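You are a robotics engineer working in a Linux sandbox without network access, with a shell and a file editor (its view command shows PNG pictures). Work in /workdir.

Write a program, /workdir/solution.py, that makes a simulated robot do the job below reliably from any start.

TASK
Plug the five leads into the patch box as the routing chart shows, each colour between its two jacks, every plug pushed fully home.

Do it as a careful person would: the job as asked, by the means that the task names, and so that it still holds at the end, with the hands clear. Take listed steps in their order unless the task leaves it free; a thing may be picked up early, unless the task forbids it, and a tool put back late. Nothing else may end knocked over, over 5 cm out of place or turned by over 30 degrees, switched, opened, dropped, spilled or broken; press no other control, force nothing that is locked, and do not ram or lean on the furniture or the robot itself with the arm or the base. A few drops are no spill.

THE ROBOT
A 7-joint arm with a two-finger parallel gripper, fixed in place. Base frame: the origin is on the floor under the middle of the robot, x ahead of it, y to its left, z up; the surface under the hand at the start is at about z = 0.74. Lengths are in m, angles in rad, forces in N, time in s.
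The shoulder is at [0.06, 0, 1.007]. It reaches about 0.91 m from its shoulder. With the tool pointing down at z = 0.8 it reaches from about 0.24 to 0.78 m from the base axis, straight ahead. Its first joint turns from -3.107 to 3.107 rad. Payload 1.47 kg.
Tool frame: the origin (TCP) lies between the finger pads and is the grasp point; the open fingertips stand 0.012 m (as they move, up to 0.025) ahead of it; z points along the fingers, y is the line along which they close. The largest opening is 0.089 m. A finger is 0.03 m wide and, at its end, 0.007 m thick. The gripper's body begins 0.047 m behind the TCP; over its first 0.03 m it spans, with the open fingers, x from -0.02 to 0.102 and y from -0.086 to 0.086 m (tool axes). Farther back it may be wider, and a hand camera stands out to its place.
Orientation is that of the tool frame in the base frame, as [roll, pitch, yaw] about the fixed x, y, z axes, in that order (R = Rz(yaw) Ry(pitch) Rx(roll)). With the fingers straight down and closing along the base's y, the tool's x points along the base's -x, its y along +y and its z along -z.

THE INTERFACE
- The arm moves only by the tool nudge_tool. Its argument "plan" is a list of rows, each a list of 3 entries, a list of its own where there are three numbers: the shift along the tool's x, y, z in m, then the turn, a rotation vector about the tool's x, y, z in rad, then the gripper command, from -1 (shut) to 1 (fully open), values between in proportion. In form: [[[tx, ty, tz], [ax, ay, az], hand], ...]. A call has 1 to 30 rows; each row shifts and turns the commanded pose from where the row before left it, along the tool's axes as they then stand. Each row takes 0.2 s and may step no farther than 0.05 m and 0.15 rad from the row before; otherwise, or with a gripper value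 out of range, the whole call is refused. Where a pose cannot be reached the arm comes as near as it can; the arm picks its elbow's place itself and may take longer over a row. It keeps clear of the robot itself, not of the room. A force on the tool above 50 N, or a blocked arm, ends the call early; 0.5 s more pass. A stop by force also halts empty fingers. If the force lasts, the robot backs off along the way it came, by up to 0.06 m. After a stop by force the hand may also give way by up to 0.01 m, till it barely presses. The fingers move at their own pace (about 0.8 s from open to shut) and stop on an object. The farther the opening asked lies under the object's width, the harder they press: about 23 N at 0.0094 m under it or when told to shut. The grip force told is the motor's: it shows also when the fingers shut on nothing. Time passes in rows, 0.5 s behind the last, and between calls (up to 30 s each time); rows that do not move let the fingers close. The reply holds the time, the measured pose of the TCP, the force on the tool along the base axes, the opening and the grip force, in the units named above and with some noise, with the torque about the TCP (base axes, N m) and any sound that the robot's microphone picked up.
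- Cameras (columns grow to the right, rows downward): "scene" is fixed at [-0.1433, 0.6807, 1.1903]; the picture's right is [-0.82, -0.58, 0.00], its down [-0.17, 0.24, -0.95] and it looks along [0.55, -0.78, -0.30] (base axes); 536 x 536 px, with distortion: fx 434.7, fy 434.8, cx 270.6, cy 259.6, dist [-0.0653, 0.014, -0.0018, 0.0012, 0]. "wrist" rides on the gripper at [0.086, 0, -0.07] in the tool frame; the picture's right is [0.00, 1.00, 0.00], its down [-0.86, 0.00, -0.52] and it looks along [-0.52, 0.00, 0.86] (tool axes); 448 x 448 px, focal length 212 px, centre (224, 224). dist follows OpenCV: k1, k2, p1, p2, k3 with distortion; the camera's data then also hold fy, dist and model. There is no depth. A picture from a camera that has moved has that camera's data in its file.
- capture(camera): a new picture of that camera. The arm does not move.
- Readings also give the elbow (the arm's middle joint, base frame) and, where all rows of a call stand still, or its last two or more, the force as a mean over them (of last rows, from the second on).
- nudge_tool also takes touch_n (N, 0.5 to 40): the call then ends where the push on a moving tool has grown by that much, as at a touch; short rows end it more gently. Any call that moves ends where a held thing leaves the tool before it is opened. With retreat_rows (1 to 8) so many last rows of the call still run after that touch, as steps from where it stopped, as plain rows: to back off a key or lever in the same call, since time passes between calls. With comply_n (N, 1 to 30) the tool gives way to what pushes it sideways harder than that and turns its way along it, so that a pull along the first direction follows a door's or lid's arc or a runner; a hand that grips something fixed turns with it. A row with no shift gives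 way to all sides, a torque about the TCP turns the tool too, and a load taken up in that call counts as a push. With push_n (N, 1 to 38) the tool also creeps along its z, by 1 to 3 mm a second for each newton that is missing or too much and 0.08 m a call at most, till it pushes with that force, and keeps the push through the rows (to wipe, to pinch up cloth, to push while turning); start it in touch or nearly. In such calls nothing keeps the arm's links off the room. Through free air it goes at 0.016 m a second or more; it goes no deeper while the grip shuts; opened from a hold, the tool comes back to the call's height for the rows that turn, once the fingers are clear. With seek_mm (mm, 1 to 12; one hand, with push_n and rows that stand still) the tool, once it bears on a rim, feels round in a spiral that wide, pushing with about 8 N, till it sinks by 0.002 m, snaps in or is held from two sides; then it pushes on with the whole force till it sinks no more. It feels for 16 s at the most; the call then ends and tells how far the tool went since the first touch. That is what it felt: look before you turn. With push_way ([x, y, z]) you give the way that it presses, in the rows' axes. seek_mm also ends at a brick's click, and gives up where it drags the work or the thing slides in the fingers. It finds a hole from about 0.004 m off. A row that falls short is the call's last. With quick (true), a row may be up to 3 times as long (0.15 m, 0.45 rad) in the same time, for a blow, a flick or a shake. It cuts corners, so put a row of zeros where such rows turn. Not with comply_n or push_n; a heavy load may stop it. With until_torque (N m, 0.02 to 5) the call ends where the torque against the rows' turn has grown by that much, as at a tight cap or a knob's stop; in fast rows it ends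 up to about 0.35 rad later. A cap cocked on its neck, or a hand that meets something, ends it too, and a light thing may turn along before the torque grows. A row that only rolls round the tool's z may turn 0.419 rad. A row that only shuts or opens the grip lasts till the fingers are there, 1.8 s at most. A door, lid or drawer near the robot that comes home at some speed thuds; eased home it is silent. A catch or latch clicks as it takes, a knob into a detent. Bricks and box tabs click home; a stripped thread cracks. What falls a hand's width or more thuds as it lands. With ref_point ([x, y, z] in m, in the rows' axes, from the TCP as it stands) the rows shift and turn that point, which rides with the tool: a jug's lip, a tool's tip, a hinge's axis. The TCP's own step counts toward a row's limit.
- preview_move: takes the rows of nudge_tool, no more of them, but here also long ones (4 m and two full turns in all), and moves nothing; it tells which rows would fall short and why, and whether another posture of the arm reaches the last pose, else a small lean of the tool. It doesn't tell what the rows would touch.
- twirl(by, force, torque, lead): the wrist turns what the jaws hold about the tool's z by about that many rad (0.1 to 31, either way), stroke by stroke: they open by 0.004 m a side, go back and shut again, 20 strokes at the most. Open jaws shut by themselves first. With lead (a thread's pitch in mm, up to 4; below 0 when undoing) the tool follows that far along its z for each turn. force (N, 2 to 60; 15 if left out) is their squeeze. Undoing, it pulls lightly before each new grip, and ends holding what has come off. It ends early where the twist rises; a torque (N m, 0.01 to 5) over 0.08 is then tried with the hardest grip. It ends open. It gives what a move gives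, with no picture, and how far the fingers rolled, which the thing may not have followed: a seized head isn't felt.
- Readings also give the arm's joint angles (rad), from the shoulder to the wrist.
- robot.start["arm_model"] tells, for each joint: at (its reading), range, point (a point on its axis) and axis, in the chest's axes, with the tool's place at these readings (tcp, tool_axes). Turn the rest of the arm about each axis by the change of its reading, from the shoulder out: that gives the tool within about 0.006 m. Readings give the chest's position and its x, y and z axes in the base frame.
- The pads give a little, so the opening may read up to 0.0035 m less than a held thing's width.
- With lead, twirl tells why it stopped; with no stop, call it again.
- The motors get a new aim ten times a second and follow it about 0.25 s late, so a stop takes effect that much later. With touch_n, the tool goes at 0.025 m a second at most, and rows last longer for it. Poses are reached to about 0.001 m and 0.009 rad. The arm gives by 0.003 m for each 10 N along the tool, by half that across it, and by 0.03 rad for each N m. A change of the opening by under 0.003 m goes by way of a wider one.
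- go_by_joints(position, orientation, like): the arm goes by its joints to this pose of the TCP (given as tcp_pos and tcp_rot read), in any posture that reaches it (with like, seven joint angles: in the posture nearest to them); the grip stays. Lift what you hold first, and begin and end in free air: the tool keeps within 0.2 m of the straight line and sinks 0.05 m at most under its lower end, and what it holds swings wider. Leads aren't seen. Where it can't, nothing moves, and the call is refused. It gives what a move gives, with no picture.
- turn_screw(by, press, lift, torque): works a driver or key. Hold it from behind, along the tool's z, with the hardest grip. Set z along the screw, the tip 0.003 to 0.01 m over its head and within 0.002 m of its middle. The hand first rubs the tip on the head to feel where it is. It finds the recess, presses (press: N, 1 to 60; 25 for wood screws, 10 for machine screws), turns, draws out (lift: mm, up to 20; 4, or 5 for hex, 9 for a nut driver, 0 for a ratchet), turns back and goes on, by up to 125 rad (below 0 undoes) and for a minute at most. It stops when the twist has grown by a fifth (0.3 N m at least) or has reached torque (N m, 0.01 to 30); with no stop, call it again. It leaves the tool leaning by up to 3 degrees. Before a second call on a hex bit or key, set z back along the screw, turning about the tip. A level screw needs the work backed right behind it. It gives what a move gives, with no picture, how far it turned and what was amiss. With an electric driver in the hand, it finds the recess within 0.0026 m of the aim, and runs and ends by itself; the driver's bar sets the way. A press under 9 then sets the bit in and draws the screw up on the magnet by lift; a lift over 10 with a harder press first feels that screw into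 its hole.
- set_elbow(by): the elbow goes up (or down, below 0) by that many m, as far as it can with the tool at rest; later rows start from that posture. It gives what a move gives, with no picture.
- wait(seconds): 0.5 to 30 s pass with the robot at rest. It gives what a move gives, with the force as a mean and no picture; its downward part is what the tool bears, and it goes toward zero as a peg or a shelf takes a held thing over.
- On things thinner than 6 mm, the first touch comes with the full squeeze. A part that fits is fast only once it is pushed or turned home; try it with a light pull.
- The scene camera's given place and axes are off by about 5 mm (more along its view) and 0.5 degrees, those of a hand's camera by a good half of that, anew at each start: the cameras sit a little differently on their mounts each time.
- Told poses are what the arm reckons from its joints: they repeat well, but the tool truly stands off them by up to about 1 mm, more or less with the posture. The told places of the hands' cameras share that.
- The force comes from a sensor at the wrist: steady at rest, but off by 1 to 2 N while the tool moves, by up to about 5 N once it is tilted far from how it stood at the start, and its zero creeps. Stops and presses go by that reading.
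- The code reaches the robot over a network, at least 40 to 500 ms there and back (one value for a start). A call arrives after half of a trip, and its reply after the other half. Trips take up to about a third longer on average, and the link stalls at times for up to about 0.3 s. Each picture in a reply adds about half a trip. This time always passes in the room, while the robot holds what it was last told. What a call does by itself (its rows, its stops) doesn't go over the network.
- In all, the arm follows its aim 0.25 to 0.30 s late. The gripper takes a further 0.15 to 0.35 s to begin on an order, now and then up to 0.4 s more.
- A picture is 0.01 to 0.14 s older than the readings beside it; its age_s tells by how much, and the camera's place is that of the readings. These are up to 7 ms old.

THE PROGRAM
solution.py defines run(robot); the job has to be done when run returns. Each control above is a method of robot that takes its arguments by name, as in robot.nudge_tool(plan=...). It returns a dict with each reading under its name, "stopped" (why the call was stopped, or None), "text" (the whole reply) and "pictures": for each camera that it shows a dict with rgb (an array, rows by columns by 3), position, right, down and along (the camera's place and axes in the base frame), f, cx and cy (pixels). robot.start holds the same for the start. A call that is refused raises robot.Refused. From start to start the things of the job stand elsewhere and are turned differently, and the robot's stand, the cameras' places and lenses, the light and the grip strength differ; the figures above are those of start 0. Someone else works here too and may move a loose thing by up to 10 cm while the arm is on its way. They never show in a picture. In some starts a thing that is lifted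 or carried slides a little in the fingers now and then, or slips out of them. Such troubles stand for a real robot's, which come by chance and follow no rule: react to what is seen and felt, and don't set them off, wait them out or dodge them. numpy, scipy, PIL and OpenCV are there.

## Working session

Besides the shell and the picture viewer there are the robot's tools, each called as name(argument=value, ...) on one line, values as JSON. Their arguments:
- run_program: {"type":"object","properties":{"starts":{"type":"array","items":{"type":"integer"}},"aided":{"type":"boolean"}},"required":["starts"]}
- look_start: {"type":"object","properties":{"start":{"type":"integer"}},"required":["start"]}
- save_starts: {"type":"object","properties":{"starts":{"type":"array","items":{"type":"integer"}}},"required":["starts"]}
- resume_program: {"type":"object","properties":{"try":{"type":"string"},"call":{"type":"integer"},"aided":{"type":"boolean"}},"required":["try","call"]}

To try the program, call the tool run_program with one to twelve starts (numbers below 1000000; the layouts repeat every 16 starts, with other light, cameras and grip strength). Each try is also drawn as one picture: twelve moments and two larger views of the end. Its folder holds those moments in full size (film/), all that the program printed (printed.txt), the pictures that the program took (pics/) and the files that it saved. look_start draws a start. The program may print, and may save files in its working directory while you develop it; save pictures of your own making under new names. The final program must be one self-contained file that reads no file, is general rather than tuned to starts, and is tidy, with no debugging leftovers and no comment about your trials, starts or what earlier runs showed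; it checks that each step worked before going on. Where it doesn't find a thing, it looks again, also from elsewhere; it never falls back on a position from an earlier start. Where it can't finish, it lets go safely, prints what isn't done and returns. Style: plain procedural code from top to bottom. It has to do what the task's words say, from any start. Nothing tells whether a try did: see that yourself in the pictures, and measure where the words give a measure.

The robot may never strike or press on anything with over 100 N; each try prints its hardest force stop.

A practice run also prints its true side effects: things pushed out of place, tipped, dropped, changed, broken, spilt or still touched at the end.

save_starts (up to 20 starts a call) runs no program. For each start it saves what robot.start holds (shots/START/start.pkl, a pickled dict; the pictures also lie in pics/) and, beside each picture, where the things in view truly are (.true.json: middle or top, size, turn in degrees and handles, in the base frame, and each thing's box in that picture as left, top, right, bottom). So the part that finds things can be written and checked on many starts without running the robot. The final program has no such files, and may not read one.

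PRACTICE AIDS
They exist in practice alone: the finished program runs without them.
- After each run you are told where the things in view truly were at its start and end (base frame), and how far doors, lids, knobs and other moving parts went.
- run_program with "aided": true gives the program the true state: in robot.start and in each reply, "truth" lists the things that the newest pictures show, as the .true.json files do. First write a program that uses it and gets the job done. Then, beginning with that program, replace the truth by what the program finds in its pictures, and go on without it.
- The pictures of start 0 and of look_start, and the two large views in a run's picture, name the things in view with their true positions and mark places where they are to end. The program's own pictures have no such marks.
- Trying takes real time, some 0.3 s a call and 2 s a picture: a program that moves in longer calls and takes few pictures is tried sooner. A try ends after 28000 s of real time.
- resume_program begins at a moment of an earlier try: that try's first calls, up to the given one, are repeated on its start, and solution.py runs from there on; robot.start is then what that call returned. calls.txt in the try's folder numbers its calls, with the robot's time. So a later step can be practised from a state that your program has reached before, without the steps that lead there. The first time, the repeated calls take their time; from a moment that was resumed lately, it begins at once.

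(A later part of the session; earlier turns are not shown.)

View /workdir/v/p.png

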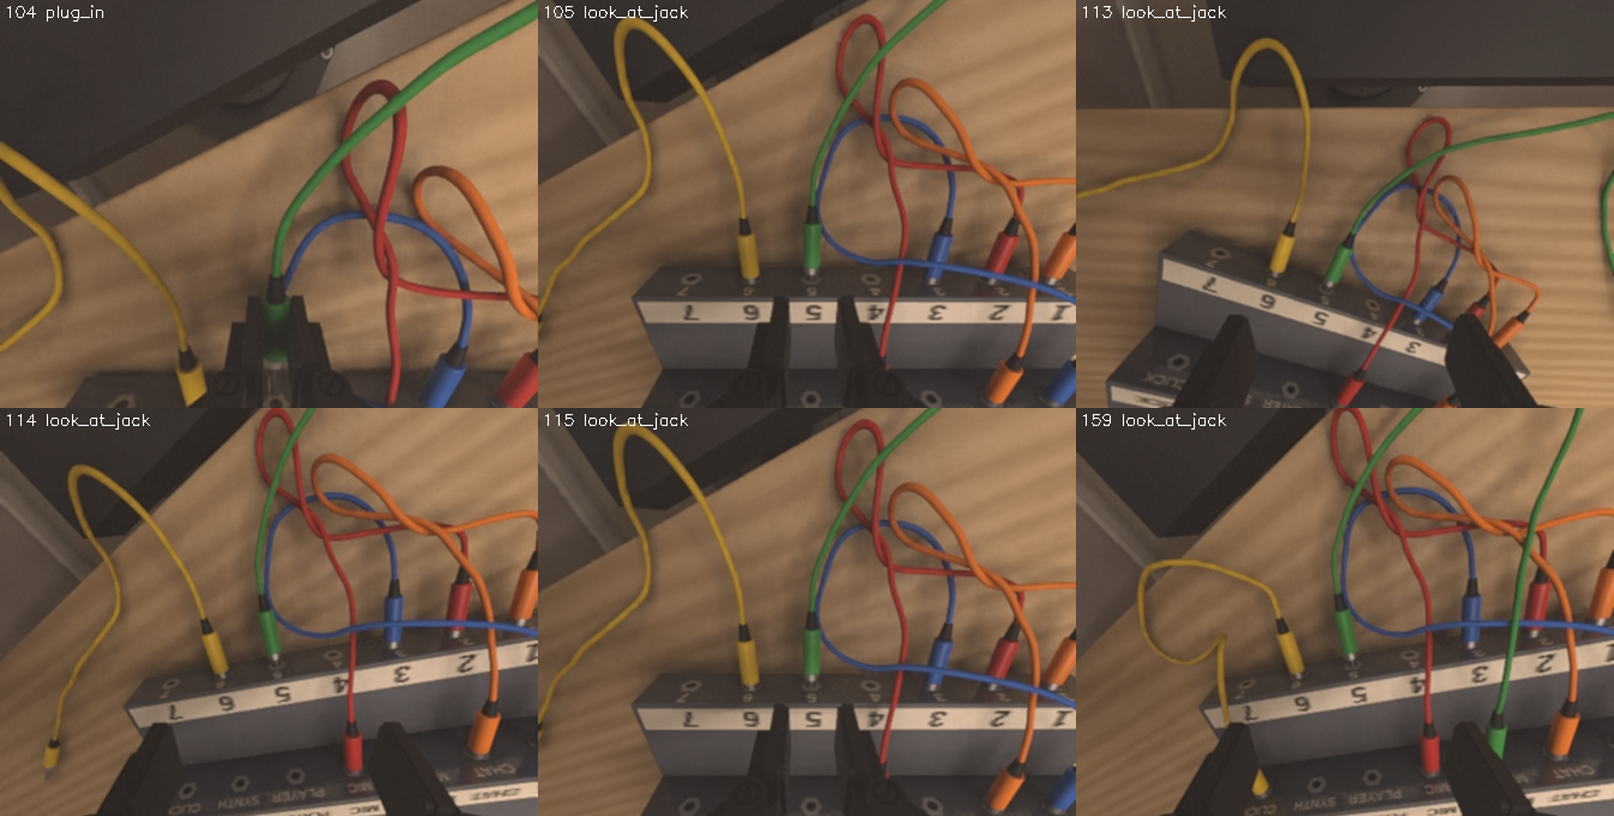

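```bash
cd /workdir && wc -l dev/*.py && cat dev/mkfinal.sh dev/mkx.sh dev/mk.sh
```

```text
    28 dev/ba1.py
    50 dev/base0.py
    34 dev/brief.py
    25 dev/col.py
    15 dev/consts.py
    15 dev/depth.py
     7 dev/ed.py
    10 dev/entrypics.py
    27 dev/faults.py
    15 dev/final.py
    10 dev/gaphist.py
    33 dev/geo.py
    70 dev/head.py
    24 dev/inhand.py
    18 dev/ins.py
     9 dev/jams.py
     8 dev/joints.py
    12 dev/land.py
    19 dev/load.py
    15 dev/mont.py
   205 dev/motion.py
    14 dev/moved.py
    20 dev/moved2.py
    17 dev/near.py
     9 dev/pics.py
     9 dev/pics2.py
    31 dev/prof.py
    16 dev/reach.py
    10 dev/res.py
     8 dev/show.py
   154 dev/survey.py
    14 dev/sym.py
    24 dev/t1.py
    34 dev/t2.py
    29 dev/t3.py
    14 dev/t4.py
     9 dev/t5.py
    41 dev/tail.py
    24 dev/tail_survey.py
   379 dev/vision.py
   524 dev/work.py
    11 dev/x1.py
    14 dev/x2.py
    12 dev/x3.py
  2066 total
#!/bin/bash
cd /workdir; cat dev/head.py dev/motion.py dev/vision.py dev/survey.py dev/work.py | grep -v '^ *note(' | grep -v '# dev$' > solution.py
python3 -m py_compile solution.py && echo built final && wc -l solution.py
python3 - <<'PY'
import ast,re
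src=open('/workdir/solution.py').read(); t=ast.parse(src)
names=[n.id for n in ast.walk(t) if isinstance(n,ast.Name) and isinstance(n.ctx,ast.Load)]
for n in t.body:
    if isinstance(n,ast.FunctionDef) and n.name not in names and n.name!='run': print('unused function',n.name)
    if isinstance(n,ast.Assign):
        for m in ast.walk(n.targets[0]):
            if isinstance(m,ast.Name) and m.id not in names: print('unused constant',m.id)
for f in ast.walk(t):
    if isinstance(f,ast.FunctionDef):
        loads={n.id for n in ast.walk(f) if isinstance(n,ast.Name) and isinstance(n.ctx,ast.Load)}
        for n in ast.walk(f):
            if isinstance(n,ast.Name) and isinstance(n.ctx,ast.Store) and n.id not in loads and n.id!='_': print('unused local',f.name,n.id)
        for a in f.args.args:
            if a.arg not in loads: print('unused arg',f.name,a.arg)
print('longest lines',sorted([(len(l),i+1) for i,l in enumerate(src.split('\n'))])[-12:])
PY
#!/bin/bash
cd /workdir; cat dev/head.py dev/motion.py dev/vision.py dev/survey.py dev/work.py dev/tail.py dev/res.py dev/$1.py > solution.py; python3 -m py_compile solution.py && echo built
#!/bin/bash
cd /workdir; cat dev/head.py dev/motion.py dev/vision.py dev/survey.py dev/work.py dev/tail.py > solution.py; python3 -m py_compile solution.py && echo built
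```

```bash
cd /workdir && cat dev/head.py dev/motion.py
```

```text
"""Plugs the five leads into the patch box as the routing chart shows.

The robot finds the desk, the box and the chart with its wrist camera. It then takes the leads one
by one: it lifts a lead clear by one plug, lays the other plug down beside the box, pushes the held
plug into its lower jack, and fetches the laid plug for the upper jack.
"""
from types import SimpleNamespace

import cv2
import numpy as np
from scipy.optimize import least_squares
from scipy.spatial.transform import Rotation

# The robot. The hand is a set of balls (x, y, z, radius) in the tool frame.
UP = np.array([0.0, 0.0, 1.0])
SHOULDER = np.array([0.06, 0.0, 1.007])
WRIST_REACH, WRIST_BACK, WRIST_UP, LEAST_RADIUS = 0.635, 0.076, 0.247, 0.2
FULL_OPENING, PLUG_OPENING = 0.089, 0.022
FINGERTIP, CAMERA_BACK, FINGER_ROW = 0.0252, 0.086, 246
FINGER_BALLS = np.array([[-0.01, 0.003, 0.019, 0.006], [0.01, 0.003, 0.019, 0.006],
                         [0, 0.005, -0.002, 0.015], [0, 0.02, -0.03, 0.017]])
BODY_BALLS = np.array([[0, -0.045, -0.065, 0.022], [0, 0.045, -0.065, 0.022], [0, 0, -0.075, 0.03],
                       [0, -0.02, -0.11, 0.048], [0, 0.02, -0.11, 0.048], [0.086, 0, -0.075, 0.022],
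                       [0, 0, -0.18, 0.05], [0, 0, -0.26, 0.06]])
STAND_FRONT, STAND_HALF_WIDTH = 0.16, 0.2
MOUNT_DOUBT = np.array([0.003, 0.003, 0.008, 0.006, 0.006, 0.006])

# The desk: its rough height and the part of the room that is searched.
ROUGH_TABLE = 0.74
AREA_X, AREA_Y = (0.10, 0.95), (-0.65, 0.65)
SEARCH_PLACES = np.array([(0.29, -0.22), (0.45, -0.22), (0.61, -0.22), (0.52, 0.05), (0.32, 0.05), (0.3, 0.3),
                          (0.52, 0.33)])

# Colours, as shifts of (log red/green, log blue/green) from the wood's.
COLOURS = ("red", "orange", "yellow", "green", "blue")
TINTS = {"red": (0.58, 0.18), "orange": (0.34, -0.25), "yellow": (0.0, -0.52), "green": (-0.54, -0.19),
         "blue": (-0.38, 0.64), "grey": (-0.13, 0.18)}
TINT_FLOOR = {"blue": 0.58}

# The patch box. A jack is (tier, column): tier 0 is the lower one, column 0 the leftmost.
BOX_HALF_WIDTH, BOX_DEPTH, JACK_PITCH = 0.178, 0.2, 0.048
TIER_FRONT, TIER_TOP, JACK_HEIGHT = (0.0, 0.08), (0.052, 0.104), (0.026, 0.078)
BOX_BLOCKS = [((front, -BOX_HALF_WIDTH, 0), (BOX_DEPTH, BOX_HALF_WIDTH, top)) for front, top in zip(TIER_FRONT, TIER_TOP)]
JACKS = [(tier, column) for tier in (0, 1) for column in range(7)]
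NUT_CELL = 0.0004

# The chart: its sheet's corners, clockwise from the top left, and its dots as shares of the sheet.
SHEET = np.array([[0.057, 0.21, 0.279], [0.057, -0.21, 0.279], [-0.062, -0.21, 0.071], [-0.062, 0.21, 0.071]])
DOT_ROWS, DOT_COLUMNS = (0.764, 0.324), 0.095 + 0.135 * np.arange(7)
CHART_BLOCKS = [((-0.09, -0.16, 0), (0.09, 0.16, 0.01)), ((-0.06, -0.16, 0), (0.09, 0.16, 0.08))] + [
    ((-0.065 + 0.02 * k, -0.21, 0.068 + 0.035 * k), (-0.035 + 0.02 * k, 0.21, 0.105 + 0.035 * k)) for k in range(6)]

# A lead. A plug's pose is (x, y, z of its barrel's middle, heading, rise).
BARREL_LENGTH, BARREL_RADIUS, TIP_AHEAD, PIN_LENGTH, CABLE_RADIUS = 0.034, 0.0065, 0.053, 0.030, 0.002
CABLE_SPAN, TAUT_SPAN, LOOP_REACH = 0.32, 0.4, 0.185
HANG_LENGTH, HANG_BACK, HANG_PITCH = 0.515, 0.05, 0.6
GRIP_BACK, GRIP_ABOVE, CABLE_GRIP = 0.002, 0.0197, 0.08
PLUG_WIDTHS, CABLE_WIDTHS = (0.0095, 0.0145), (0.001, 0.0145)
PLUG_SCORE, SEATED_SCORE = 0.45, 0.55
HELD_ENDS, HELD_STRETCH = np.array([-0.02, 0.0167]), 0.031

# Handling.
ENTRY_GAP, ENTRY_RAISE, CARRY_HEIGHT, CARRY_HELP, ROOM_CELL = 0.012, 0.0007, 0.155, 0.6, 0.005
MOST_SLIDE, MOST_TILT, MOST_GAP, MOST_OVERSHOOT = 0.012, 0.3, 0.0025, 0.007
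MOST_MISSES, MOST_SETBACKS = 3, 16
SNAG_FORCE, HOME_FORCE, JAM_FORCE, PUSH_STIFFNESS = 7, 16, 20, 1900


class Stuck(Exception):
    """The job cannot go on."""


# ---------------------------------------------------------------- geometry

def wrap(angle):
    return (angle + np.pi) % (2 * np.pi) - np.pi


def ahead(heading):
    return np.stack([np.cos(heading), np.sin(heading), np.zeros_like(heading)], axis=-1)


def polar(point):
    x, y = point[..., 0] - SHOULDER[0], point[..., 1] - SHOULDER[1]
    return np.hypot(x, y), np.arctan2(y, x)


def frame_axes(thing):
    """Columns: into the thing, to its left, up."""
    return np.column_stack([ahead(thing.heading), ahead(thing.heading + np.pi / 2), UP])


def from_frame(thing, local):
    return thing.origin + np.asarray(local) @ frame_axes(thing).T


def to_frame(thing, points):
    return (points - thing.origin) @ frame_axes(thing)


def block_gap(thing, blocks, points):
    """The distance of each point from the nearest of a thing's blocks."""
    local = to_frame(thing, points)
    return np.min([np.linalg.norm(local - np.clip(local, low, high), axis=-1) for low, high in blocks], axis=0)


def tool_axes(heading, pitch=0.0):
    """Fingers down, the camera looking along heading; pitch swings the fingers forward."""
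    return Rotation.from_euler("ZY", [heading, -pitch]).as_matrix() @ np.diag([-1.0, 1.0, -1.0])


def farthest(height):
    """How far from the first joint's axis the upright tool reaches at a height."""
    return WRIST_BACK + np.sqrt(max(WRIST_REACH ** 2 - (height + WRIST_UP - SHOULDER[2]) ** 2, 0.02))


def within_reach(point):
    radius, bearing = polar(point)
    return point + (np.clip(radius, LEAST_RADIUS, farthest(point[2])) - radius) * ahead(bearing)


def clearance(job, pos, axes):
    """The gap that the hand would leave to the box, the chart and the wall."""
    finger = FINGER_BALLS + [0, max(job.opening, 2 * BARREL_RADIUS) / 2, 0, 0]
    balls = np.vstack([finger, finger * [1, -1, 1, 1], BODY_BALLS])
    centres = pos + balls[:, :3] @ axes.T
    things = ((job.box, BOX_BLOCKS), (job.chart, CHART_BLOCKS))
    gaps = [centres[:, 1] - job.wall] + [block_gap(thing, blocks, centres) for thing, blocks in things if thing]
    return float(np.min(np.array(gaps) - balls[:, 3]))


# ---------------------------------------------------------------- moving

def measured(job):
    return np.array(job.reading["tcp_pos"]), Rotation.from_euler("xyz", job.reading["tcp_rot"]).as_matrix()


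def force(job):
    return np.array(job.reading["ft_force"])


def wound_heading(job):
    """The tool's heading, counting the whole turn that the last joint may have made."""
    guess = np.pi + polar(job.pos)[1] - job.reading["joint angles"][6]
    return guess + wrap(np.arctan2(-job.axes[0, 1], job.axes[1, 1]) - guess)


def winding(job, target, heading, elbow_help):
    """The same heading, give or take a whole turn, such that the last joint gets there with so much help."""
    bearing, start = polar(target)[1], wound_heading(job)
    nearest = start + wrap(heading - start)
    return nearest if abs(nearest - bearing - np.pi) < np.pi + elbow_help else bearing + (heading - bearing) % (2 * np.pi)


def send(job, poses, **options):
    """Runs the tool through (position, axes) poses; tells whether it got through them all."""
    hand = float(np.clip(2 * job.opening / FULL_OPENING - 1, -1, 1))
    for first in range(0, len(poses), 30):
        plan = []
        for pos, axes in poses[first:first + 30]:
            turn = Rotation.from_matrix(job.axes.T @ axes).as_rotvec()
            plan.append([(job.axes.T @ (pos - job.pos)).tolist(), turn.tolist(), hand])
            job.pos, job.axes = pos, axes
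        try:
            job.reading = job.robot.nudge_tool(plan=plan, **options)
        except job.robot.Refused:
            job.pos, job.axes = measured(job)
            return False
        job.snaps += "snap" in job.reading["text"].partition("heard")[2]
        if job.reading["stopped"] or "out of reach" in job.reading["text"]:
            job.pos, job.axes = measured(job)
            return False
    return True


def slide(job, target, step=0.03, **options):
    """Moves the tool along a straight line without turning it; a touch leaves its aim on that line."""
    start, axes, way = job.pos, job.axes, target - job.pos
    rows = int(np.linalg.norm(way) / step) + 1
    arrived = send(job, [(start + way * (i + 1) / rows, axes) for i in range(rows)], **options)
    if "on the row's line" in (job.reading["stopped"] or ""):
        job.pos, job.axes = start + way * ((job.pos - start) @ way) / (way @ way), axes
    return arrived


def ease(job):
    """Takes the pressure off by aiming at where the tool stands."""
    send(job, [measured(job)])


def feel(job, target, step):
    """Slides toward a target, but only till the tool bears on something; tells whether it got there."""
    way, free = (target - job.pos) / np.linalg.norm(target - job.pos), force(job)
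    for _ in range(4):
        if slide(job, target, step, touch_n=4):
            return True
        slide(job, job.pos + 0.002 * way)
        if (free - force(job)) @ way > 3:
            break
    ease(job)
    return False


def set_opening(job, opening):
    job.opening = opening
    send(job, [(job.pos, job.axes)])


def off_aim(job):
    """How far the tool is from its aim, in multiples of what the arm usually misses it by."""
    pos, axes = measured(job)
    return max(np.linalg.norm(pos - job.pos) / 0.0014, Rotation.from_matrix(axes.T @ job.axes).magnitude() / 0.014)


def arc(start, target, headings, pitch, step):
    """Poses that swing round the robot's base from a (position, axes) pose, easing in and out."""
    (r0, a0), (r1, a1) = polar(start[0]), polar(target)
    leans = [Rotation.from_matrix(axes @ tool_axes(heading).T).as_rotvec()
             for axes, heading in zip((start[1], tool_axes(headings[1], pitch)), headings)]
    length = np.linalg.norm([r1 - r0, max(r0, r1) * (a1 - a0), target[2] - start[0][2]])
    rows = int(max(length / step, (abs(headings[1] - headings[0]) + np.linalg.norm(leans[1] - leans[0])) / 0.14)) + 1
    speeds = np.r_[0.5, np.ones(rows - 1), 0.5, 0.1]
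    poses = []
    for t in np.cumsum(speeds) / speeds.sum():
        pos = SHOULDER + (r0 + t * (r1 - r0)) * ahead(a0 + t * (a1 - a0))
        pos[2] = start[0][2] + t * (target[2] - start[0][2])
        lean = Rotation.from_rotvec(leans[0] + t * (leans[1] - leans[0])).as_matrix()
        poses.append((pos, lean @ tool_axes(headings[0] + t * (headings[1] - headings[0]))))
    return poses


def free_way(job, target, headings, pitch, step):
    """Poses to a target, by a higher way where the direct one comes near something; None if there is none."""
    (first, last), start = headings, (job.pos, job.axes)
    margin = min(0.02, clearance(job, *start) - 0.002, clearance(job, target, tool_axes(last, pitch)) - 0.002)
    ways = [arc(start, target, headings, pitch, step)]
    for height in job.table + np.array([0.17, 0.24, 0.34]):
        over_start, over_end = (within_reach(np.append(end[:2], max(end[2], height))) for end in (job.pos, target))
        rise = arc(start, over_start, (first, first), 0.0, step)
        cross = arc(rise[-1], over_end, headings, 0.0, step)
        ways.append(rise + cross + arc(cross[-1], target, (last, last), pitch, step))
    return next((poses for poses in ways if all(clearance(job, *pose) > margin for pose in poses)), None)


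def travel(job, target, heading, pitch=0.0, step=0.045, elbow_help=0.15, **options):
    """Goes through free air to a pose and makes up for a miss; tells whether the tool stands there."""
    for _ in range(3):
        if off_aim(job) > 1:
            job.pos, job.axes = measured(job)
        poses = free_way(job, target, (wound_heading(job), winding(job, target, heading, elbow_help)), pitch, step)
        if not poses:
            return False
        arrived = send(job, poses, **options)
        if job.reading["stopped"] or arrived and off_aim(job) <= 1:
            return arrived
    return np.linalg.norm(measured(job)[0] - target) < 0.004


def unwind(job):
    """Brings a swung or wound-up arm back to its plain posture, high above the desk."""
    joints, bearing = job.reading["joint angles"], polar(job.pos)[1]
    if abs(joints[0] - bearing) < 0.5 and -0.5 < joints[2] < 0.35:
        return
    place = np.array([0.38, max(job.wall + 0.42, 0.0), job.table + 0.45])
    rise = within_reach(np.append(job.pos[:2], place[2]))
    heading, bearing = wound_heading(job), polar(place)[1]
    travel(job, rise, polar(rise)[1] + np.clip(heading - polar(job.pos)[1], 0.5, 2 * np.pi - 0.5))
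    if job.pos[2] > place[2] - 0.1:
        orientation = Rotation.from_matrix(tool_axes(bearing + 0.7)).as_euler("xyz")
        try:
            job.reading = job.robot.go_by_joints(position=place.tolist(), orientation=orientation.tolist(),
                                                 like=[bearing, -0.4, 0, 1.8, 0, 1.75, 2.4])
        except job.robot.Refused:
            return
        job.pos, job.axes = measured(job)
```

```bash
cd /workdir && cat dev/work.py
```

```text
# ---------------------------------------------------------------- taking a plug

def grip_place(pose):
    return pose[:3] - GRIP_BACK * ahead(pose[3]) + GRIP_ABOVE * UP


def holding(job):
    return job.opening == 0 and job.widths[0] < job.reading["gripper_width"] < job.widths[1]


def grip_cost(job, pose):
    """How awkward a place is to grip at; from 1 on it is not worth trying."""
    place = grip_place(pose)
    radius = polar(place)[0]
    cost = 0.1 * radius + 30 * max(LEAST_RADIUS + 0.01 - radius, radius - farthest(place[2]) + 0.02, 0)
    cost += 100 * max(0.012 - clearance(job, place, tool_axes(pose[3])), 0)
    return cost + 0.3 * sum(np.linalg.norm(pose[:3] - other) < 0.015 for other in job.shunned)


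def crowding(view, colour, pose):
    """How much lies beside a plug, where the fingers go, and across its barrel."""
    others = np.max([view.tints[other] for other in COLOURS if other != colour], axis=0)
    lengths, fingers = np.linspace(-0.017, 0.013, 16), np.r_[-26:-9:2, 10:27:2] * 0.001
    beside = mean_round(view, np.maximum(others, view.tints[colour]), pose[None], lengths, fingers)
    across = mean_round(view, others, pose[None] + [0, 0, BARREL_RADIUS, 0, 0], lengths, [-0.002, 0, 0.002])
    return float(beside[0] + 2 * across[0])


def choose_plug(job, colour):
    """Looks closely at the loose plugs of a colour; gives the handiest one and the view of it, or None."""
    for effort in range(3):
        if effort:
            search(job, [colour], further=effort > 1)
        for known in sorted(job.loose[colour], key=lambda pose: grip_cost(job, pose)):
            view = look_down_at(job, known, known[2] - job.table + 0.15, known[3])
            if view:
                note_plugs(job, view)
                plugs = [(grip_cost(job, pose) + crowding(view, colour, pose), pose)
                         for pose in job.loose[colour] if in_plain_view(view, pose[:3])]
                cost, pose = min(plugs, key=lambda plug: plug[0], default=(1, None))
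                note('choose', effort=effort, known=known, plugs=plugs)
                if cost < 1:
                    return pose, view
    return None


def let_go(job):
    """Opens the fingers and lifts the hand clear."""
    set_opening(job, PLUG_OPENING)
    slide(job, job.pos + 0.02 * UP, step=0.007)
    slide(job, within_reach(job.pos + 0.06 * UP), step=0.02)


def lower_fingers(job, place, heading):
    """Lowers the open fingers to a place; tells whether nothing kept them up."""
    if not travel(job, place + 0.02 * UP, heading, step=0.02):
        return False
    feel(job, place, 0.0016)
    note('lowered', above=job.pos[2] - place[2])
    return job.pos[2] < place[2] + 0.004


def grip(job, pose, widths=PLUG_WIDTHS):
    """Lowers the fingers round a plug or a cable and shuts them; tells whether they hold it."""
    place = grip_place(pose)
    front = place + 0.034 * ahead(pose[3])
    job.opening, job.widths, job.taken = PLUG_OPENING, widths, pose
    down = lower_fingers(job, place, pose[3])
    # Where something lies in the way, the fingers come down round the pin and push it aside as they slide back.
    if not down and clearance(job, front, tool_axes(pose[3])) > 0.005:
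        note('WEDGE')
        slide(job, job.pos + 0.012 * UP)
        down = lower_fingers(job, front, pose[3]) and feel(job, np.append(place[:2], job.pos[2]), 0.002)
    job.grip_above = job.pos[2] - pose[2]
    if down:
        set_opening(job, 0.0)
    note('grip', above=job.pos[2] - place[2], width=job.reading['gripper_width'])
    if not holding(job):
        let_go(job)
    return holding(job)


def take_plug(job, colour):
    """Chooses a loose plug, checks its pose from just above it and takes it; tells whether it is held."""
    chosen = choose_plug(job, colour)
    if not chosen:
        job.misses[colour] = MOST_MISSES
        for jack in empty_jacks(job, colour):
            look_at_jack(job, colour, jack)
        return False
    pose, view = chosen
    if travel(job, grip_place(pose) + 0.05 * UP, pose[3]):
        views = [view, look(job)]
        free, free_score = fit_plug(views, colour, [pose], [0.002, 0.002, 0.002, 0.05, 0.06])
        flat, flat_score = fit_plug(views[1:], colour, [pose], [0.002, 0.002, 0, 0.05, 0])
        note('take', colour=colour, first=pose, free=free, free_score=free_score, flat=flat, flat_score=flat_score)
        if min(flat_score, free_score) > PLUG_SCORE and grip(job, free if free[2] > flat[2] + 0.003 else flat):
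            job.loose[colour] = [other for other in job.loose[colour] if other is not pose]
            return True
    job.shunned.append(pose[:3])
    return False


def take_cable(job, colour):
    """Takes a lead whose plugs cannot be gripped by a free stretch of its cable; tells whether it is held."""
    note('CABLE', colour=colour)
    for place in [pose[:2] - CABLE_GRIP * ahead(pose[3])[:2] for pose in job.loose[colour]] + list(SEARCH_PLACES):
        view = look_down_at(job, place, 0.2, polar(place)[1] + 0.5)
        pose = next((pose for pose in find_cable(job, view, colour) if grip_cost(job, pose) < 0.3), None) if view else None
        if pose is not None:
            job.shunned.append(pose[:3])
            if travel(job, grip_place(pose) + 0.07 * UP, pose[3]) and grip(job, pose, CABLE_WIDTHS):
                return True
    return False


def draw_out(job, jack):
    """Pulls the held plug straight back out of a jack; tells whether it came free."""
    into, free = ahead(job.box.heading), force(job)
    target = within_reach(job.pos + ((entry_place(job, jack) - job.pos) @ into) * into)
    job.snapped.discard(jack)
    if slide(job, target, step=0.002, touch_n=JAM_FORCE) and holding(job) and (force(job) - free) @ into < SNAG_FORCE:
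        job.filled.discard(jack)
        job.taken = np.array([*target, job.box.heading, 0.0])
        return True
    note('NOTOUT', force=force(job) - free)
    let_go(job)
    return False


def unplug(job, colour, jack):
    """Takes a plug out of its jack again; tells whether it is held."""
    note('UNPLUG', jack=jack)
    pose = seated_pose(job.box, jack)
    pose[:3] -= max(job.gaps.get(jack, 0), 0) * ahead(pose[3])
    if grip(job, pose) and draw_out(job, jack):
        return True
    look_at_jack(job, colour, jack)
    return False


# ---------------------------------------------------------------- carrying a lead

def entry_place(job, jack, slid=0.0, tilt=0.0):
    """Where the hand, pitched to make up for the plug's tilt, holds it just in front of a jack."""
    middle = seated_pose(job.box, jack)[:3] - (PIN_LENGTH + ENTRY_GAP) * ahead(job.box.heading) + ENTRY_RAISE * UP
    return middle - tool_axes(job.box.heading, -tilt) @ [-GRIP_BACK - slid, 0, job.grip_above]


def hang_heading(job, point, jack):
    """A heading near the radial one, on that side of the last joint's stop from which the jack is reached."""
    side = 1 if wrap(job.box.heading - polar(entry_place(job, jack))[1]) > 0.1 else -1
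    return polar(point)[1] + 0.4 * side


def look_over_box(job):
    place = within_reach(from_frame(job.box, [0.0, -0.04, 0.42]))
    travel(job, place, polar(place)[1] + 0.3)
    return look(job)


def take_stock(job):
    """Looks down on the desk, finds the box anew if it has moved, and notes how much bare wood is round each spot."""
    unwind(job)
    view = look_over_box(job)
    box, score = spot_box(view, job.table)
    note('stock', score=score, shift=to_frame(job.box, box.origin) if box else None, turn=box.heading - job.box.heading if box else None)
    moved = score > 0.6 and (np.linalg.norm(box.origin - job.box.origin) > 0.015
                             or abs(box.heading - job.box.heading) > 0.06)
    if moved or job.lost:
        note('BEARINGS', moved=moved)
        get_bearings(job)
        view = look_over_box(job)
    grid = ground(job.table, ROOM_CELL)
    bare = (sample(view, bare_wood(view), grid) > 0.7) & (block_gap(job.box, BOX_BLOCKS, grid) > 0)
    job.room = cv2.distanceTransform(bare.astype(np.uint8), cv2.DIST_L2, 5) * ROOM_CELL


def drapes(job, colour):
    """The colours whose empty jacks this lead's cable would hang in front of, once both its plugs are in."""
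    (_, lower), (_, upper) = job.routing[colour]
    first, last = sorted((lower + np.sign(lower - upper), upper))
    behind = {(0, column) for column in range(first, last + 1)} | {job.blocked.get(colour)}
    return [other for other, jacks in job.routing.items() if other != colour and behind & set(jacks) - job.filled]


def resting_pose(job, colour):
    """A free place for a plug to lie, pointing away from the lead's lower jack and within the cable's span of it."""
    lower, upper = job.routing[colour]
    grid = ground(job.table + BARREL_RADIUS, ROOM_CELL)
    taken = [pose[:3] for poses in job.loose.values() for pose in poses] + job.shunned
    room = np.min([job.room] + [np.linalg.norm(grid - place, axis=2) - 0.04 for place in taken], axis=0)
    away = grid - from_frame(job.box, jack_local(lower) - [0.07, 0, 0])
    span, heading = np.linalg.norm(away, axis=2), np.arctan2(away[..., 1], away[..., 0])
    radius, bearing = polar(grid)
    arrival = bearing + (heading - bearing) % (2 * np.pi) + wrap(job.box.heading - heading)
    twisted = np.abs(arrival - polar(entry_place(job, upper))[1] - np.pi) > np.pi + CARRY_HELP
    in_front = np.clip((BOX_HALF_WIDTH + 0.1 - np.abs(to_frame(job.box, grid)[..., 1])) / 0.05, 0, 1)
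    worth = np.minimum(room, 0.07) + 0.1 * np.minimum(room, 0.12)
    worth -= 0.01 * twisted + 0.01 * np.abs(bearing - polar(job.pos)[1])
    worth -= np.maximum(0.09 - block_gap(job.box, BOX_BLOCKS, grid), 0) + 0.05 * in_front * bool(drapes(job, colour))
    worth -= np.abs(span - np.clip(span, 0.2, CABLE_SPAN)) + np.abs(radius - np.clip(radius, 0.27, 0.5))
    best = np.unravel_index(np.argmax(worth), worth.shape)
    note('spot', spot=grid[best], local=to_frame(job.box, grid[best])[:2], room=room[best], span=span[best], twisted=twisted[best], heading=heading[best])
    return np.array([*grid[best], heading[best], 0.0])


def carry(job, target, heading, pitch=0.0, elbow_help=CARRY_HELP):
    """Lifts the held thing clear of the box and takes it to a target; gives up where its cable is caught."""
    clear = within_reach(np.append(job.pos[:2], job.table + CARRY_HEIGHT))
    for _ in range(3):
        if not holding(job):
            break
        if job.pos[2] > clear[2] - 0.01 or slide(job, clear, touch_n=SNAG_FORCE):
            if travel(job, target, heading, pitch, 0.03, elbow_help, touch_n=SNAG_FORCE):
                return holding(job)
        note('SNAG', pos=job.pos, why=(job.reading['stopped'] or 'short')[:60])
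        elbow_help *= bool(job.reading["stopped"])
    return False


def above(job, point):
    return np.append(point[:2], job.table + CARRY_HEIGHT)


def side_of(job, colour, place):
    """1 for a place to the left of a lead's lower jack, -1 for one to its right."""
    return np.sign(to_frame(job.box, place[:3])[1] - jack_local(job.routing[colour][0])[1])


def lay_lead(job, colour):
    """Lifts the lead till it hangs free, and lays its far plug down on the way to the lower jack; tells whether it did."""
    job.loose[colour], job.crossed = [], {pair: value for pair, value in job.crossed.items() if colour not in pair}
    pose, jack = resting_pose(job, colour), job.routing[colour][0]
    radius, bearing = polar(np.maximum(job.pos, [job.desk[:, 0].min() + 0.19, job.wall + 0.25, 0]))
    top = SHOULDER * [1, 1, 0] + np.clip(radius, 0.38, 0.54) * ahead(bearing) + (job.table + HANG_LENGTH + 0.06) * UP
    tip = np.append(pose[:2], job.table) + 0.045 * ahead(pose[3])
    length = HANG_LENGTH if job.widths == PLUG_WIDTHS else HANG_LENGTH - CABLE_GRIP
    over = tip + HANG_BACK * ahead(hang_heading(job, tip, jack)) + length * UP
    if not carry(job, top, hang_heading(job, top, jack), HANG_PITCH, 0.15):
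        if holding(job) and job.reading["stopped"]:
            job.caught.add(colour)
        return False
    # Grazing the desk slowly stops the far plug from swinging; the slanting descent then tips it over, pin outward.
    for place, step in ((over + 0.06 * UP, 0.022), (over + 0.015 * UP, 0.012), (over - 0.012 * UP, 0.001),
                        (over - 0.1 * (ahead(pose[3]) + UP), 0.018)):
        travel(job, place, hang_heading(job, place, jack), HANG_PITCH, step)
        if not holding(job):
            return False
    job.loose[colour] = [pose]
    for other, poses in job.loose.items():
        waiting = other != colour and job.routing[other][0] in job.filled and poses
        if waiting and side_of(job, other, poses[0]) == side_of(job, colour, pose):
            job.crossed[other, colour] = 1.0
    return True


def draw_aside(job, colour):
    """Draws a half-plugged lead's slack out to the side, where its loop would otherwise lie on the robot's stand."""
    lower, upper = (jack_local(jack)[1] for jack in job.routing[colour])
    x, y, _ = from_frame(job.box, [-LOOP_REACH, (lower + upper) / 2, 0])
    if x < STAND_FRONT - 0.012 and abs(y) < STAND_HALF_WIDTH + 0.04:
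        side = side_of(job, colour, job.pos)
        place = from_frame(job.box, [-0.04, lower + side * TAUT_SPAN, 0.07])
        note('ASIDE', side=side)
        carry(job, np.maximum(place, [job.desk[:, 0].min() + 0.05, job.wall + 0.12, 0]), job.box.heading + side * 1.3)


def put_down(job, colour):
    """Lays what is held on a free spot of the desk, or else back where it came from, and lets go."""
    for pose in (resting_pose(job, colour), job.taken):
        note('PUTDOWN', pose=pose)
        if carry(job, above(job, pose), pose[3]):
            job.loose[colour].append(pose)
            break
    if holding(job):
        feel(job, np.append(job.pos[:2], job.table + BARREL_RADIUS + GRIP_ABOVE), 0.005)
    let_go(job)


# ---------------------------------------------------------------- plugging in

def seated_plugs(job):
    return [(colour, jack) for colour, jacks in job.routing.items() for jack in jacks if jack in job.filled]


def box_in_place(job, view):
    """Whether enough nuts and seated plugs show where they should; follows a slight shift of the box."""
    gaps = [seating(view, job.box, colour, jack) for colour, jack in seated_plugs(job)]
    box, _, nuts = fit_box([view], job.box, job.mount, MOUNT_DOUBT / 100, 0.006)
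    note('boxcheck', agreeing=nuts, plugs=sum(gap is not None and gap < 0.004 for gap in gaps), shift=to_frame(job.box, box.origin), turn=box.heading - job.box.heading)
    if nuts >= 4 and np.linalg.norm(box.origin - job.box.origin) > 0.0015:
        job.box = box
    return nuts + sum(gap is not None and gap < 0.004 for gap in gaps) >= 3


def find_hole(job, entry):
    """Slides the pin from just in front of a jack well into it, feeling round for its mouth if need be."""
    into = ahead(job.box.heading)
    for width in (6, 10):
        slide(job, entry + (ENTRY_GAP + PIN_LENGTH - 0.008) * into, step=0.002, touch_n=6)
        note('push1', short=ENTRY_GAP + PIN_LENGTH - (job.pos - entry) @ into)
        if holding(job) and (job.pos - entry) @ into < ENTRY_GAP + 0.014:
            send(job, [(job.pos, job.axes)] * 5, push_n=15, seek_mm=width, push_way=(job.axes.T @ into).tolist())
            job.pos, job.axes = measured(job)
            note('seek', short=ENTRY_GAP + PIN_LENGTH - (job.pos - entry) @ into)
        depth = (job.pos - entry) @ into
        if not holding(job) or depth > ENTRY_GAP + 0.011:
            return holding(job)
        slide(job, job.pos - depth * into, step=0.003)
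    return False


def push_home(job, home, free, snaps):
    """Pushes the held plug on till it has snapped in and bears firmly, or jams."""
    into = ahead(job.box.heading)
    advance = max((home - job.pos) @ into + 0.003, 0.004)
    for _ in range(10):
        slide(job, job.pos + advance * into, step=0.002, touch_n=30)
        pressing, wanted = (free - force(job)) @ into, HOME_FORCE if job.snaps > snaps else JAM_FORCE
        note('push2', short=(home - measured(job)[0]) @ into, snaps=job.snaps - snaps, force=pressing)
        if pressing > wanted or not holding(job) or (measured(job)[0] - home) @ into > MOST_OVERSHOOT:
            break
        advance = np.clip((HOME_FORCE + 1.5 - pressing) / PUSH_STIFFNESS, 0.0015, 0.005)
    ease(job)


def insert(job, jack, entry):
    """Pushes the held plug into a jack till it snaps in or jams, and lets go; keeps it if the hole is not found."""
    into, free, snaps = ahead(job.box.heading), force(job), job.snaps
    home = entry + (ENTRY_GAP + PIN_LENGTH) * into
    if find_hole(job, entry):
        push_home(job, home, free, snaps)
        job.filled.add(jack)
        job.gaps[jack] = (home - job.pos) @ into
        if job.snaps > snaps:
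            job.snapped.add(jack)
            job.gaps[jack] = 0.0
        if jack not in job.snapped: note('NOSNAP', jack=jack)  # dev
    elif holding(job):
        note('NOHOLE', jack=jack)
        job.jammed = jack
        return
    let_go(job)


def plug_in(job, colour, jack):
    """Brings the held plug to a jack, checks the box's place and the plug's seat in the fingers, and inserts it."""
    if not carry(job, above(job, entry_place(job, jack)), job.box.heading):
        return
    view = look(job)
    job.lost = not box_in_place(job, view)
    slid, tilt = plug_in_hand(view, colour, *measured(job), job.grip_above)
    note('inhand', slid=slid, tilt=np.degrees(tilt))
    if job.lost or abs(slid) > MOST_SLIDE or abs(tilt) > MOST_TILT:
        return
    tilt *= abs(tilt) > 0.04
    entry = entry_place(job, jack, slid, tilt)
    if (travel(job, above(job, entry) - 0.02 * UP, job.box.heading, -tilt, 0.02, 1.0)
            and feel(job, entry + 0.006 * UP, 0.005)
            and travel(job, entry, job.box.heading, -tilt, 0.004, 1.0) and holding(job)):
        look(job)  # dev
        insert(job, jack, entry)


def look_at_jack(job, colour, jack):
    """Notes whether a jack is filled and how far its plug stands out, looking from other sides when in doubt."""
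    place, gaps = grip_place(seated_pose(job.box, jack)), []
    for back, height, turn in ((0.0, 0.08, 0.0), (0.03, 0.1, 0.4), (-0.02, 0.1, -0.4)):
        travel(job, place + height * UP - back * ahead(job.box.heading), job.box.heading + turn, elbow_help=CARRY_HELP)
        view = look(job)
        gap = seating(view, job.box, colour, jack)
        note('seated', jack=jack, gap=gap)
        if gap is not None:
            gaps.append(gap)
            job.filled.add(jack)
            job.gaps[jack] = min(gaps)
            if gap <= MOST_GAP:
                return
        elif not gaps and jack in dict(find_nuts(view, job.box, 0.004)):
            job.filled.discard(jack)
            job.snapped.discard(jack)
            return


def check_jack(job, colour, jack):
    """Looks at a jack and tells whether its plug is home. One that is not is inserted anew, or else laid aside."""
    look_at_jack(job, colour, jack)
    if jack in job.filled and not is_home(job, jack):
        measure_box(job)
        look_at_jack(job, colour, jack)
    if jack in job.filled and not is_home(job, jack) and unplug(job, colour, jack):
        note('REPUSH', gap=job.gaps.get(jack))
        insert(job, jack, entry_place(job, jack))
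        if not holding(job):
            look_at_jack(job, colour, jack)
        if holding(job) or jack in job.filled - job.snapped and unplug(job, colour, jack):
            job.jammed = jack
            put_down(job, colour)
    return is_home(job, jack)


def clear_jack(job, colour, jack):
    """Unplugs the upper end of the lead whose cable hangs before a jack, and lays it aside till that jack is filled."""
    pose = seated_pose(job.box, jack)
    travel(job, grip_place(pose) + 0.08 * UP, pose[3], elbow_help=CARRY_HELP)
    view = look(job)
    lengths, offsets = np.linspace(-0.01, 0.023, 12), np.linspace(-0.01, 0.01, 9)
    shares = {other: mean_round(view, view.tints[other], pose[None], lengths, offsets)[0]
              for other, (_, upper) in job.routing.items() if other != colour and upper in job.filled}
    other = max(shares, key=shares.get, default=None)
    note('CLEAR', shares=list(shares.items()))
    if other and shares[other] > 0.03 and unplug(job, other, job.routing[other][1]):
        job.blocked[other] = jack
        put_down(job, other)


def is_home(job, jack):
    return jack in job.snapped and job.gaps.get(jack, 0) <= MOST_GAP


# ---------------------------------------------------------------- the job

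def fetch(job, colour):
    """Takes a lead by a loose plug or, after repeated misses, by a seated plug or its cable; tells whether it is held."""
    if job.misses[colour] < MOST_MISSES:
        return take_plug(job, colour)
    job.misses[colour] = 0
    job.shunned += [pose[:3] for pose in job.loose[colour]]
    return any(unplug(job, colour, jack) for jack in job.routing[colour] if jack in job.filled) or take_cable(job, colour)


def do_step(job, colour):
    """Fetches a plug of the colour and plugs it into the lead's first empty jack; tells whether it is in."""
    take_stock(job)
    if job.jammed == empty_jacks(job, colour)[0]:
        clear_jack(job, colour, job.jammed)
        job.jammed = None
    if not fetch(job, colour):
        return False
    look(job)  # dev
    jack, *further = empty_jacks(job, colour)
    if further and colour not in job.caught:
        job.misses[colour] = 0
        if lay_lead(job, colour) and job.widths == PLUG_WIDTHS:
            plug_in(job, colour, jack)
    elif job.widths == PLUG_WIDTHS:
        job.caught.discard(colour)
        draw_aside(job, colour)
        plug_in(job, colour, jack)
    if holding(job):
        put_down(job, colour)
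        return False
    if job.opening == 0:
        let_go(job)
    check_jack(job, colour, jack)
    return jack in job.filled


def lies_on(job, upper, under):
    return job.crossed.get((under, upper), 0) > max(0.45, job.crossed.get((upper, under), 0))


def next_colour(job):
    """The lead to work on next, or None: leads on top go first, and no cable is draped before an empty jack."""
    pending = [colour for colour in COLOURS if empty_jacks(job, colour) and job.setbacks[colour] < MOST_SETBACKS]
    begun = [colour for colour in pending if len(empty_jacks(job, colour)) == 1]
    awaited = [other for colour in begun for other in drapes(job, colour)]
    awaited += [other for colour in awaited for other in pending if lies_on(job, other, colour)]

    def rank(colour):
        covered = any(lies_on(job, other, colour) for other in pending)
        nearest = min([polar(pose[:3])[0] for pose in job.loose[colour]], default=1)
        if colour in begun:
            return bool(drapes(job, colour)) + 0.5 * covered, 0
        if colour in awaited and job.setbacks[colour] < MOST_SETBACKS / 2:
            return 0.1 + 0.2 * covered, nearest
        return 2 + 2 * covered + job.setbacks[colour] // 2, nearest

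    return min(pending, key=rank, default=None)


def plug_all(job):
    """Works till a last look finds all plugs home, or no more can be done."""
    for _ in range(4):
        while colour := next_colour(job):
            note('step', step=(colour, empty_jacks(job, colour)[0]))
            if do_step(job, colour):
                job.misses[colour] = 0
            else:
                job.misses[colour] += 1
                job.setbacks[colour] += 1
                note('FAILED', step=colour)
        note('step', step=('inspect', (9, 9)))
        take_stock(job)
        left_to_right = sorted(seated_plugs(job), key=lambda plug: plug[1][::-1])
        if all([check_jack(job, colour, jack) for colour, jack in left_to_right]):
            return


def finish(job):
    """Lifts the hand well clear and tells how the job stands."""
    place = within_reach(np.array([0.36, 0.05, job.table + 0.4]))
    travel(job, place, polar(place)[1] + 0.3)
    look(job)  # dev
    undone = [f"the {colour} plug is not home in {('lower', 'upper')[tier]} jack {column + 1}"
              for colour, jacks in job.routing.items() for tier, column in jacks if not is_home(job, (tier, column))]
    if undone or not job.routing:
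        print("Not done:", "; ".join(undone) or "no lead is plugged in")
    else:
        print("All five leads are plugged in.")


def run(robot):
    job = new_job(robot)
    try:
        get_bearings(job)
        search(job, COLOURS)
        plug_all(job)
    except Stuck as reason:
        print("Cannot go on:", reason)
    finish(job)
```

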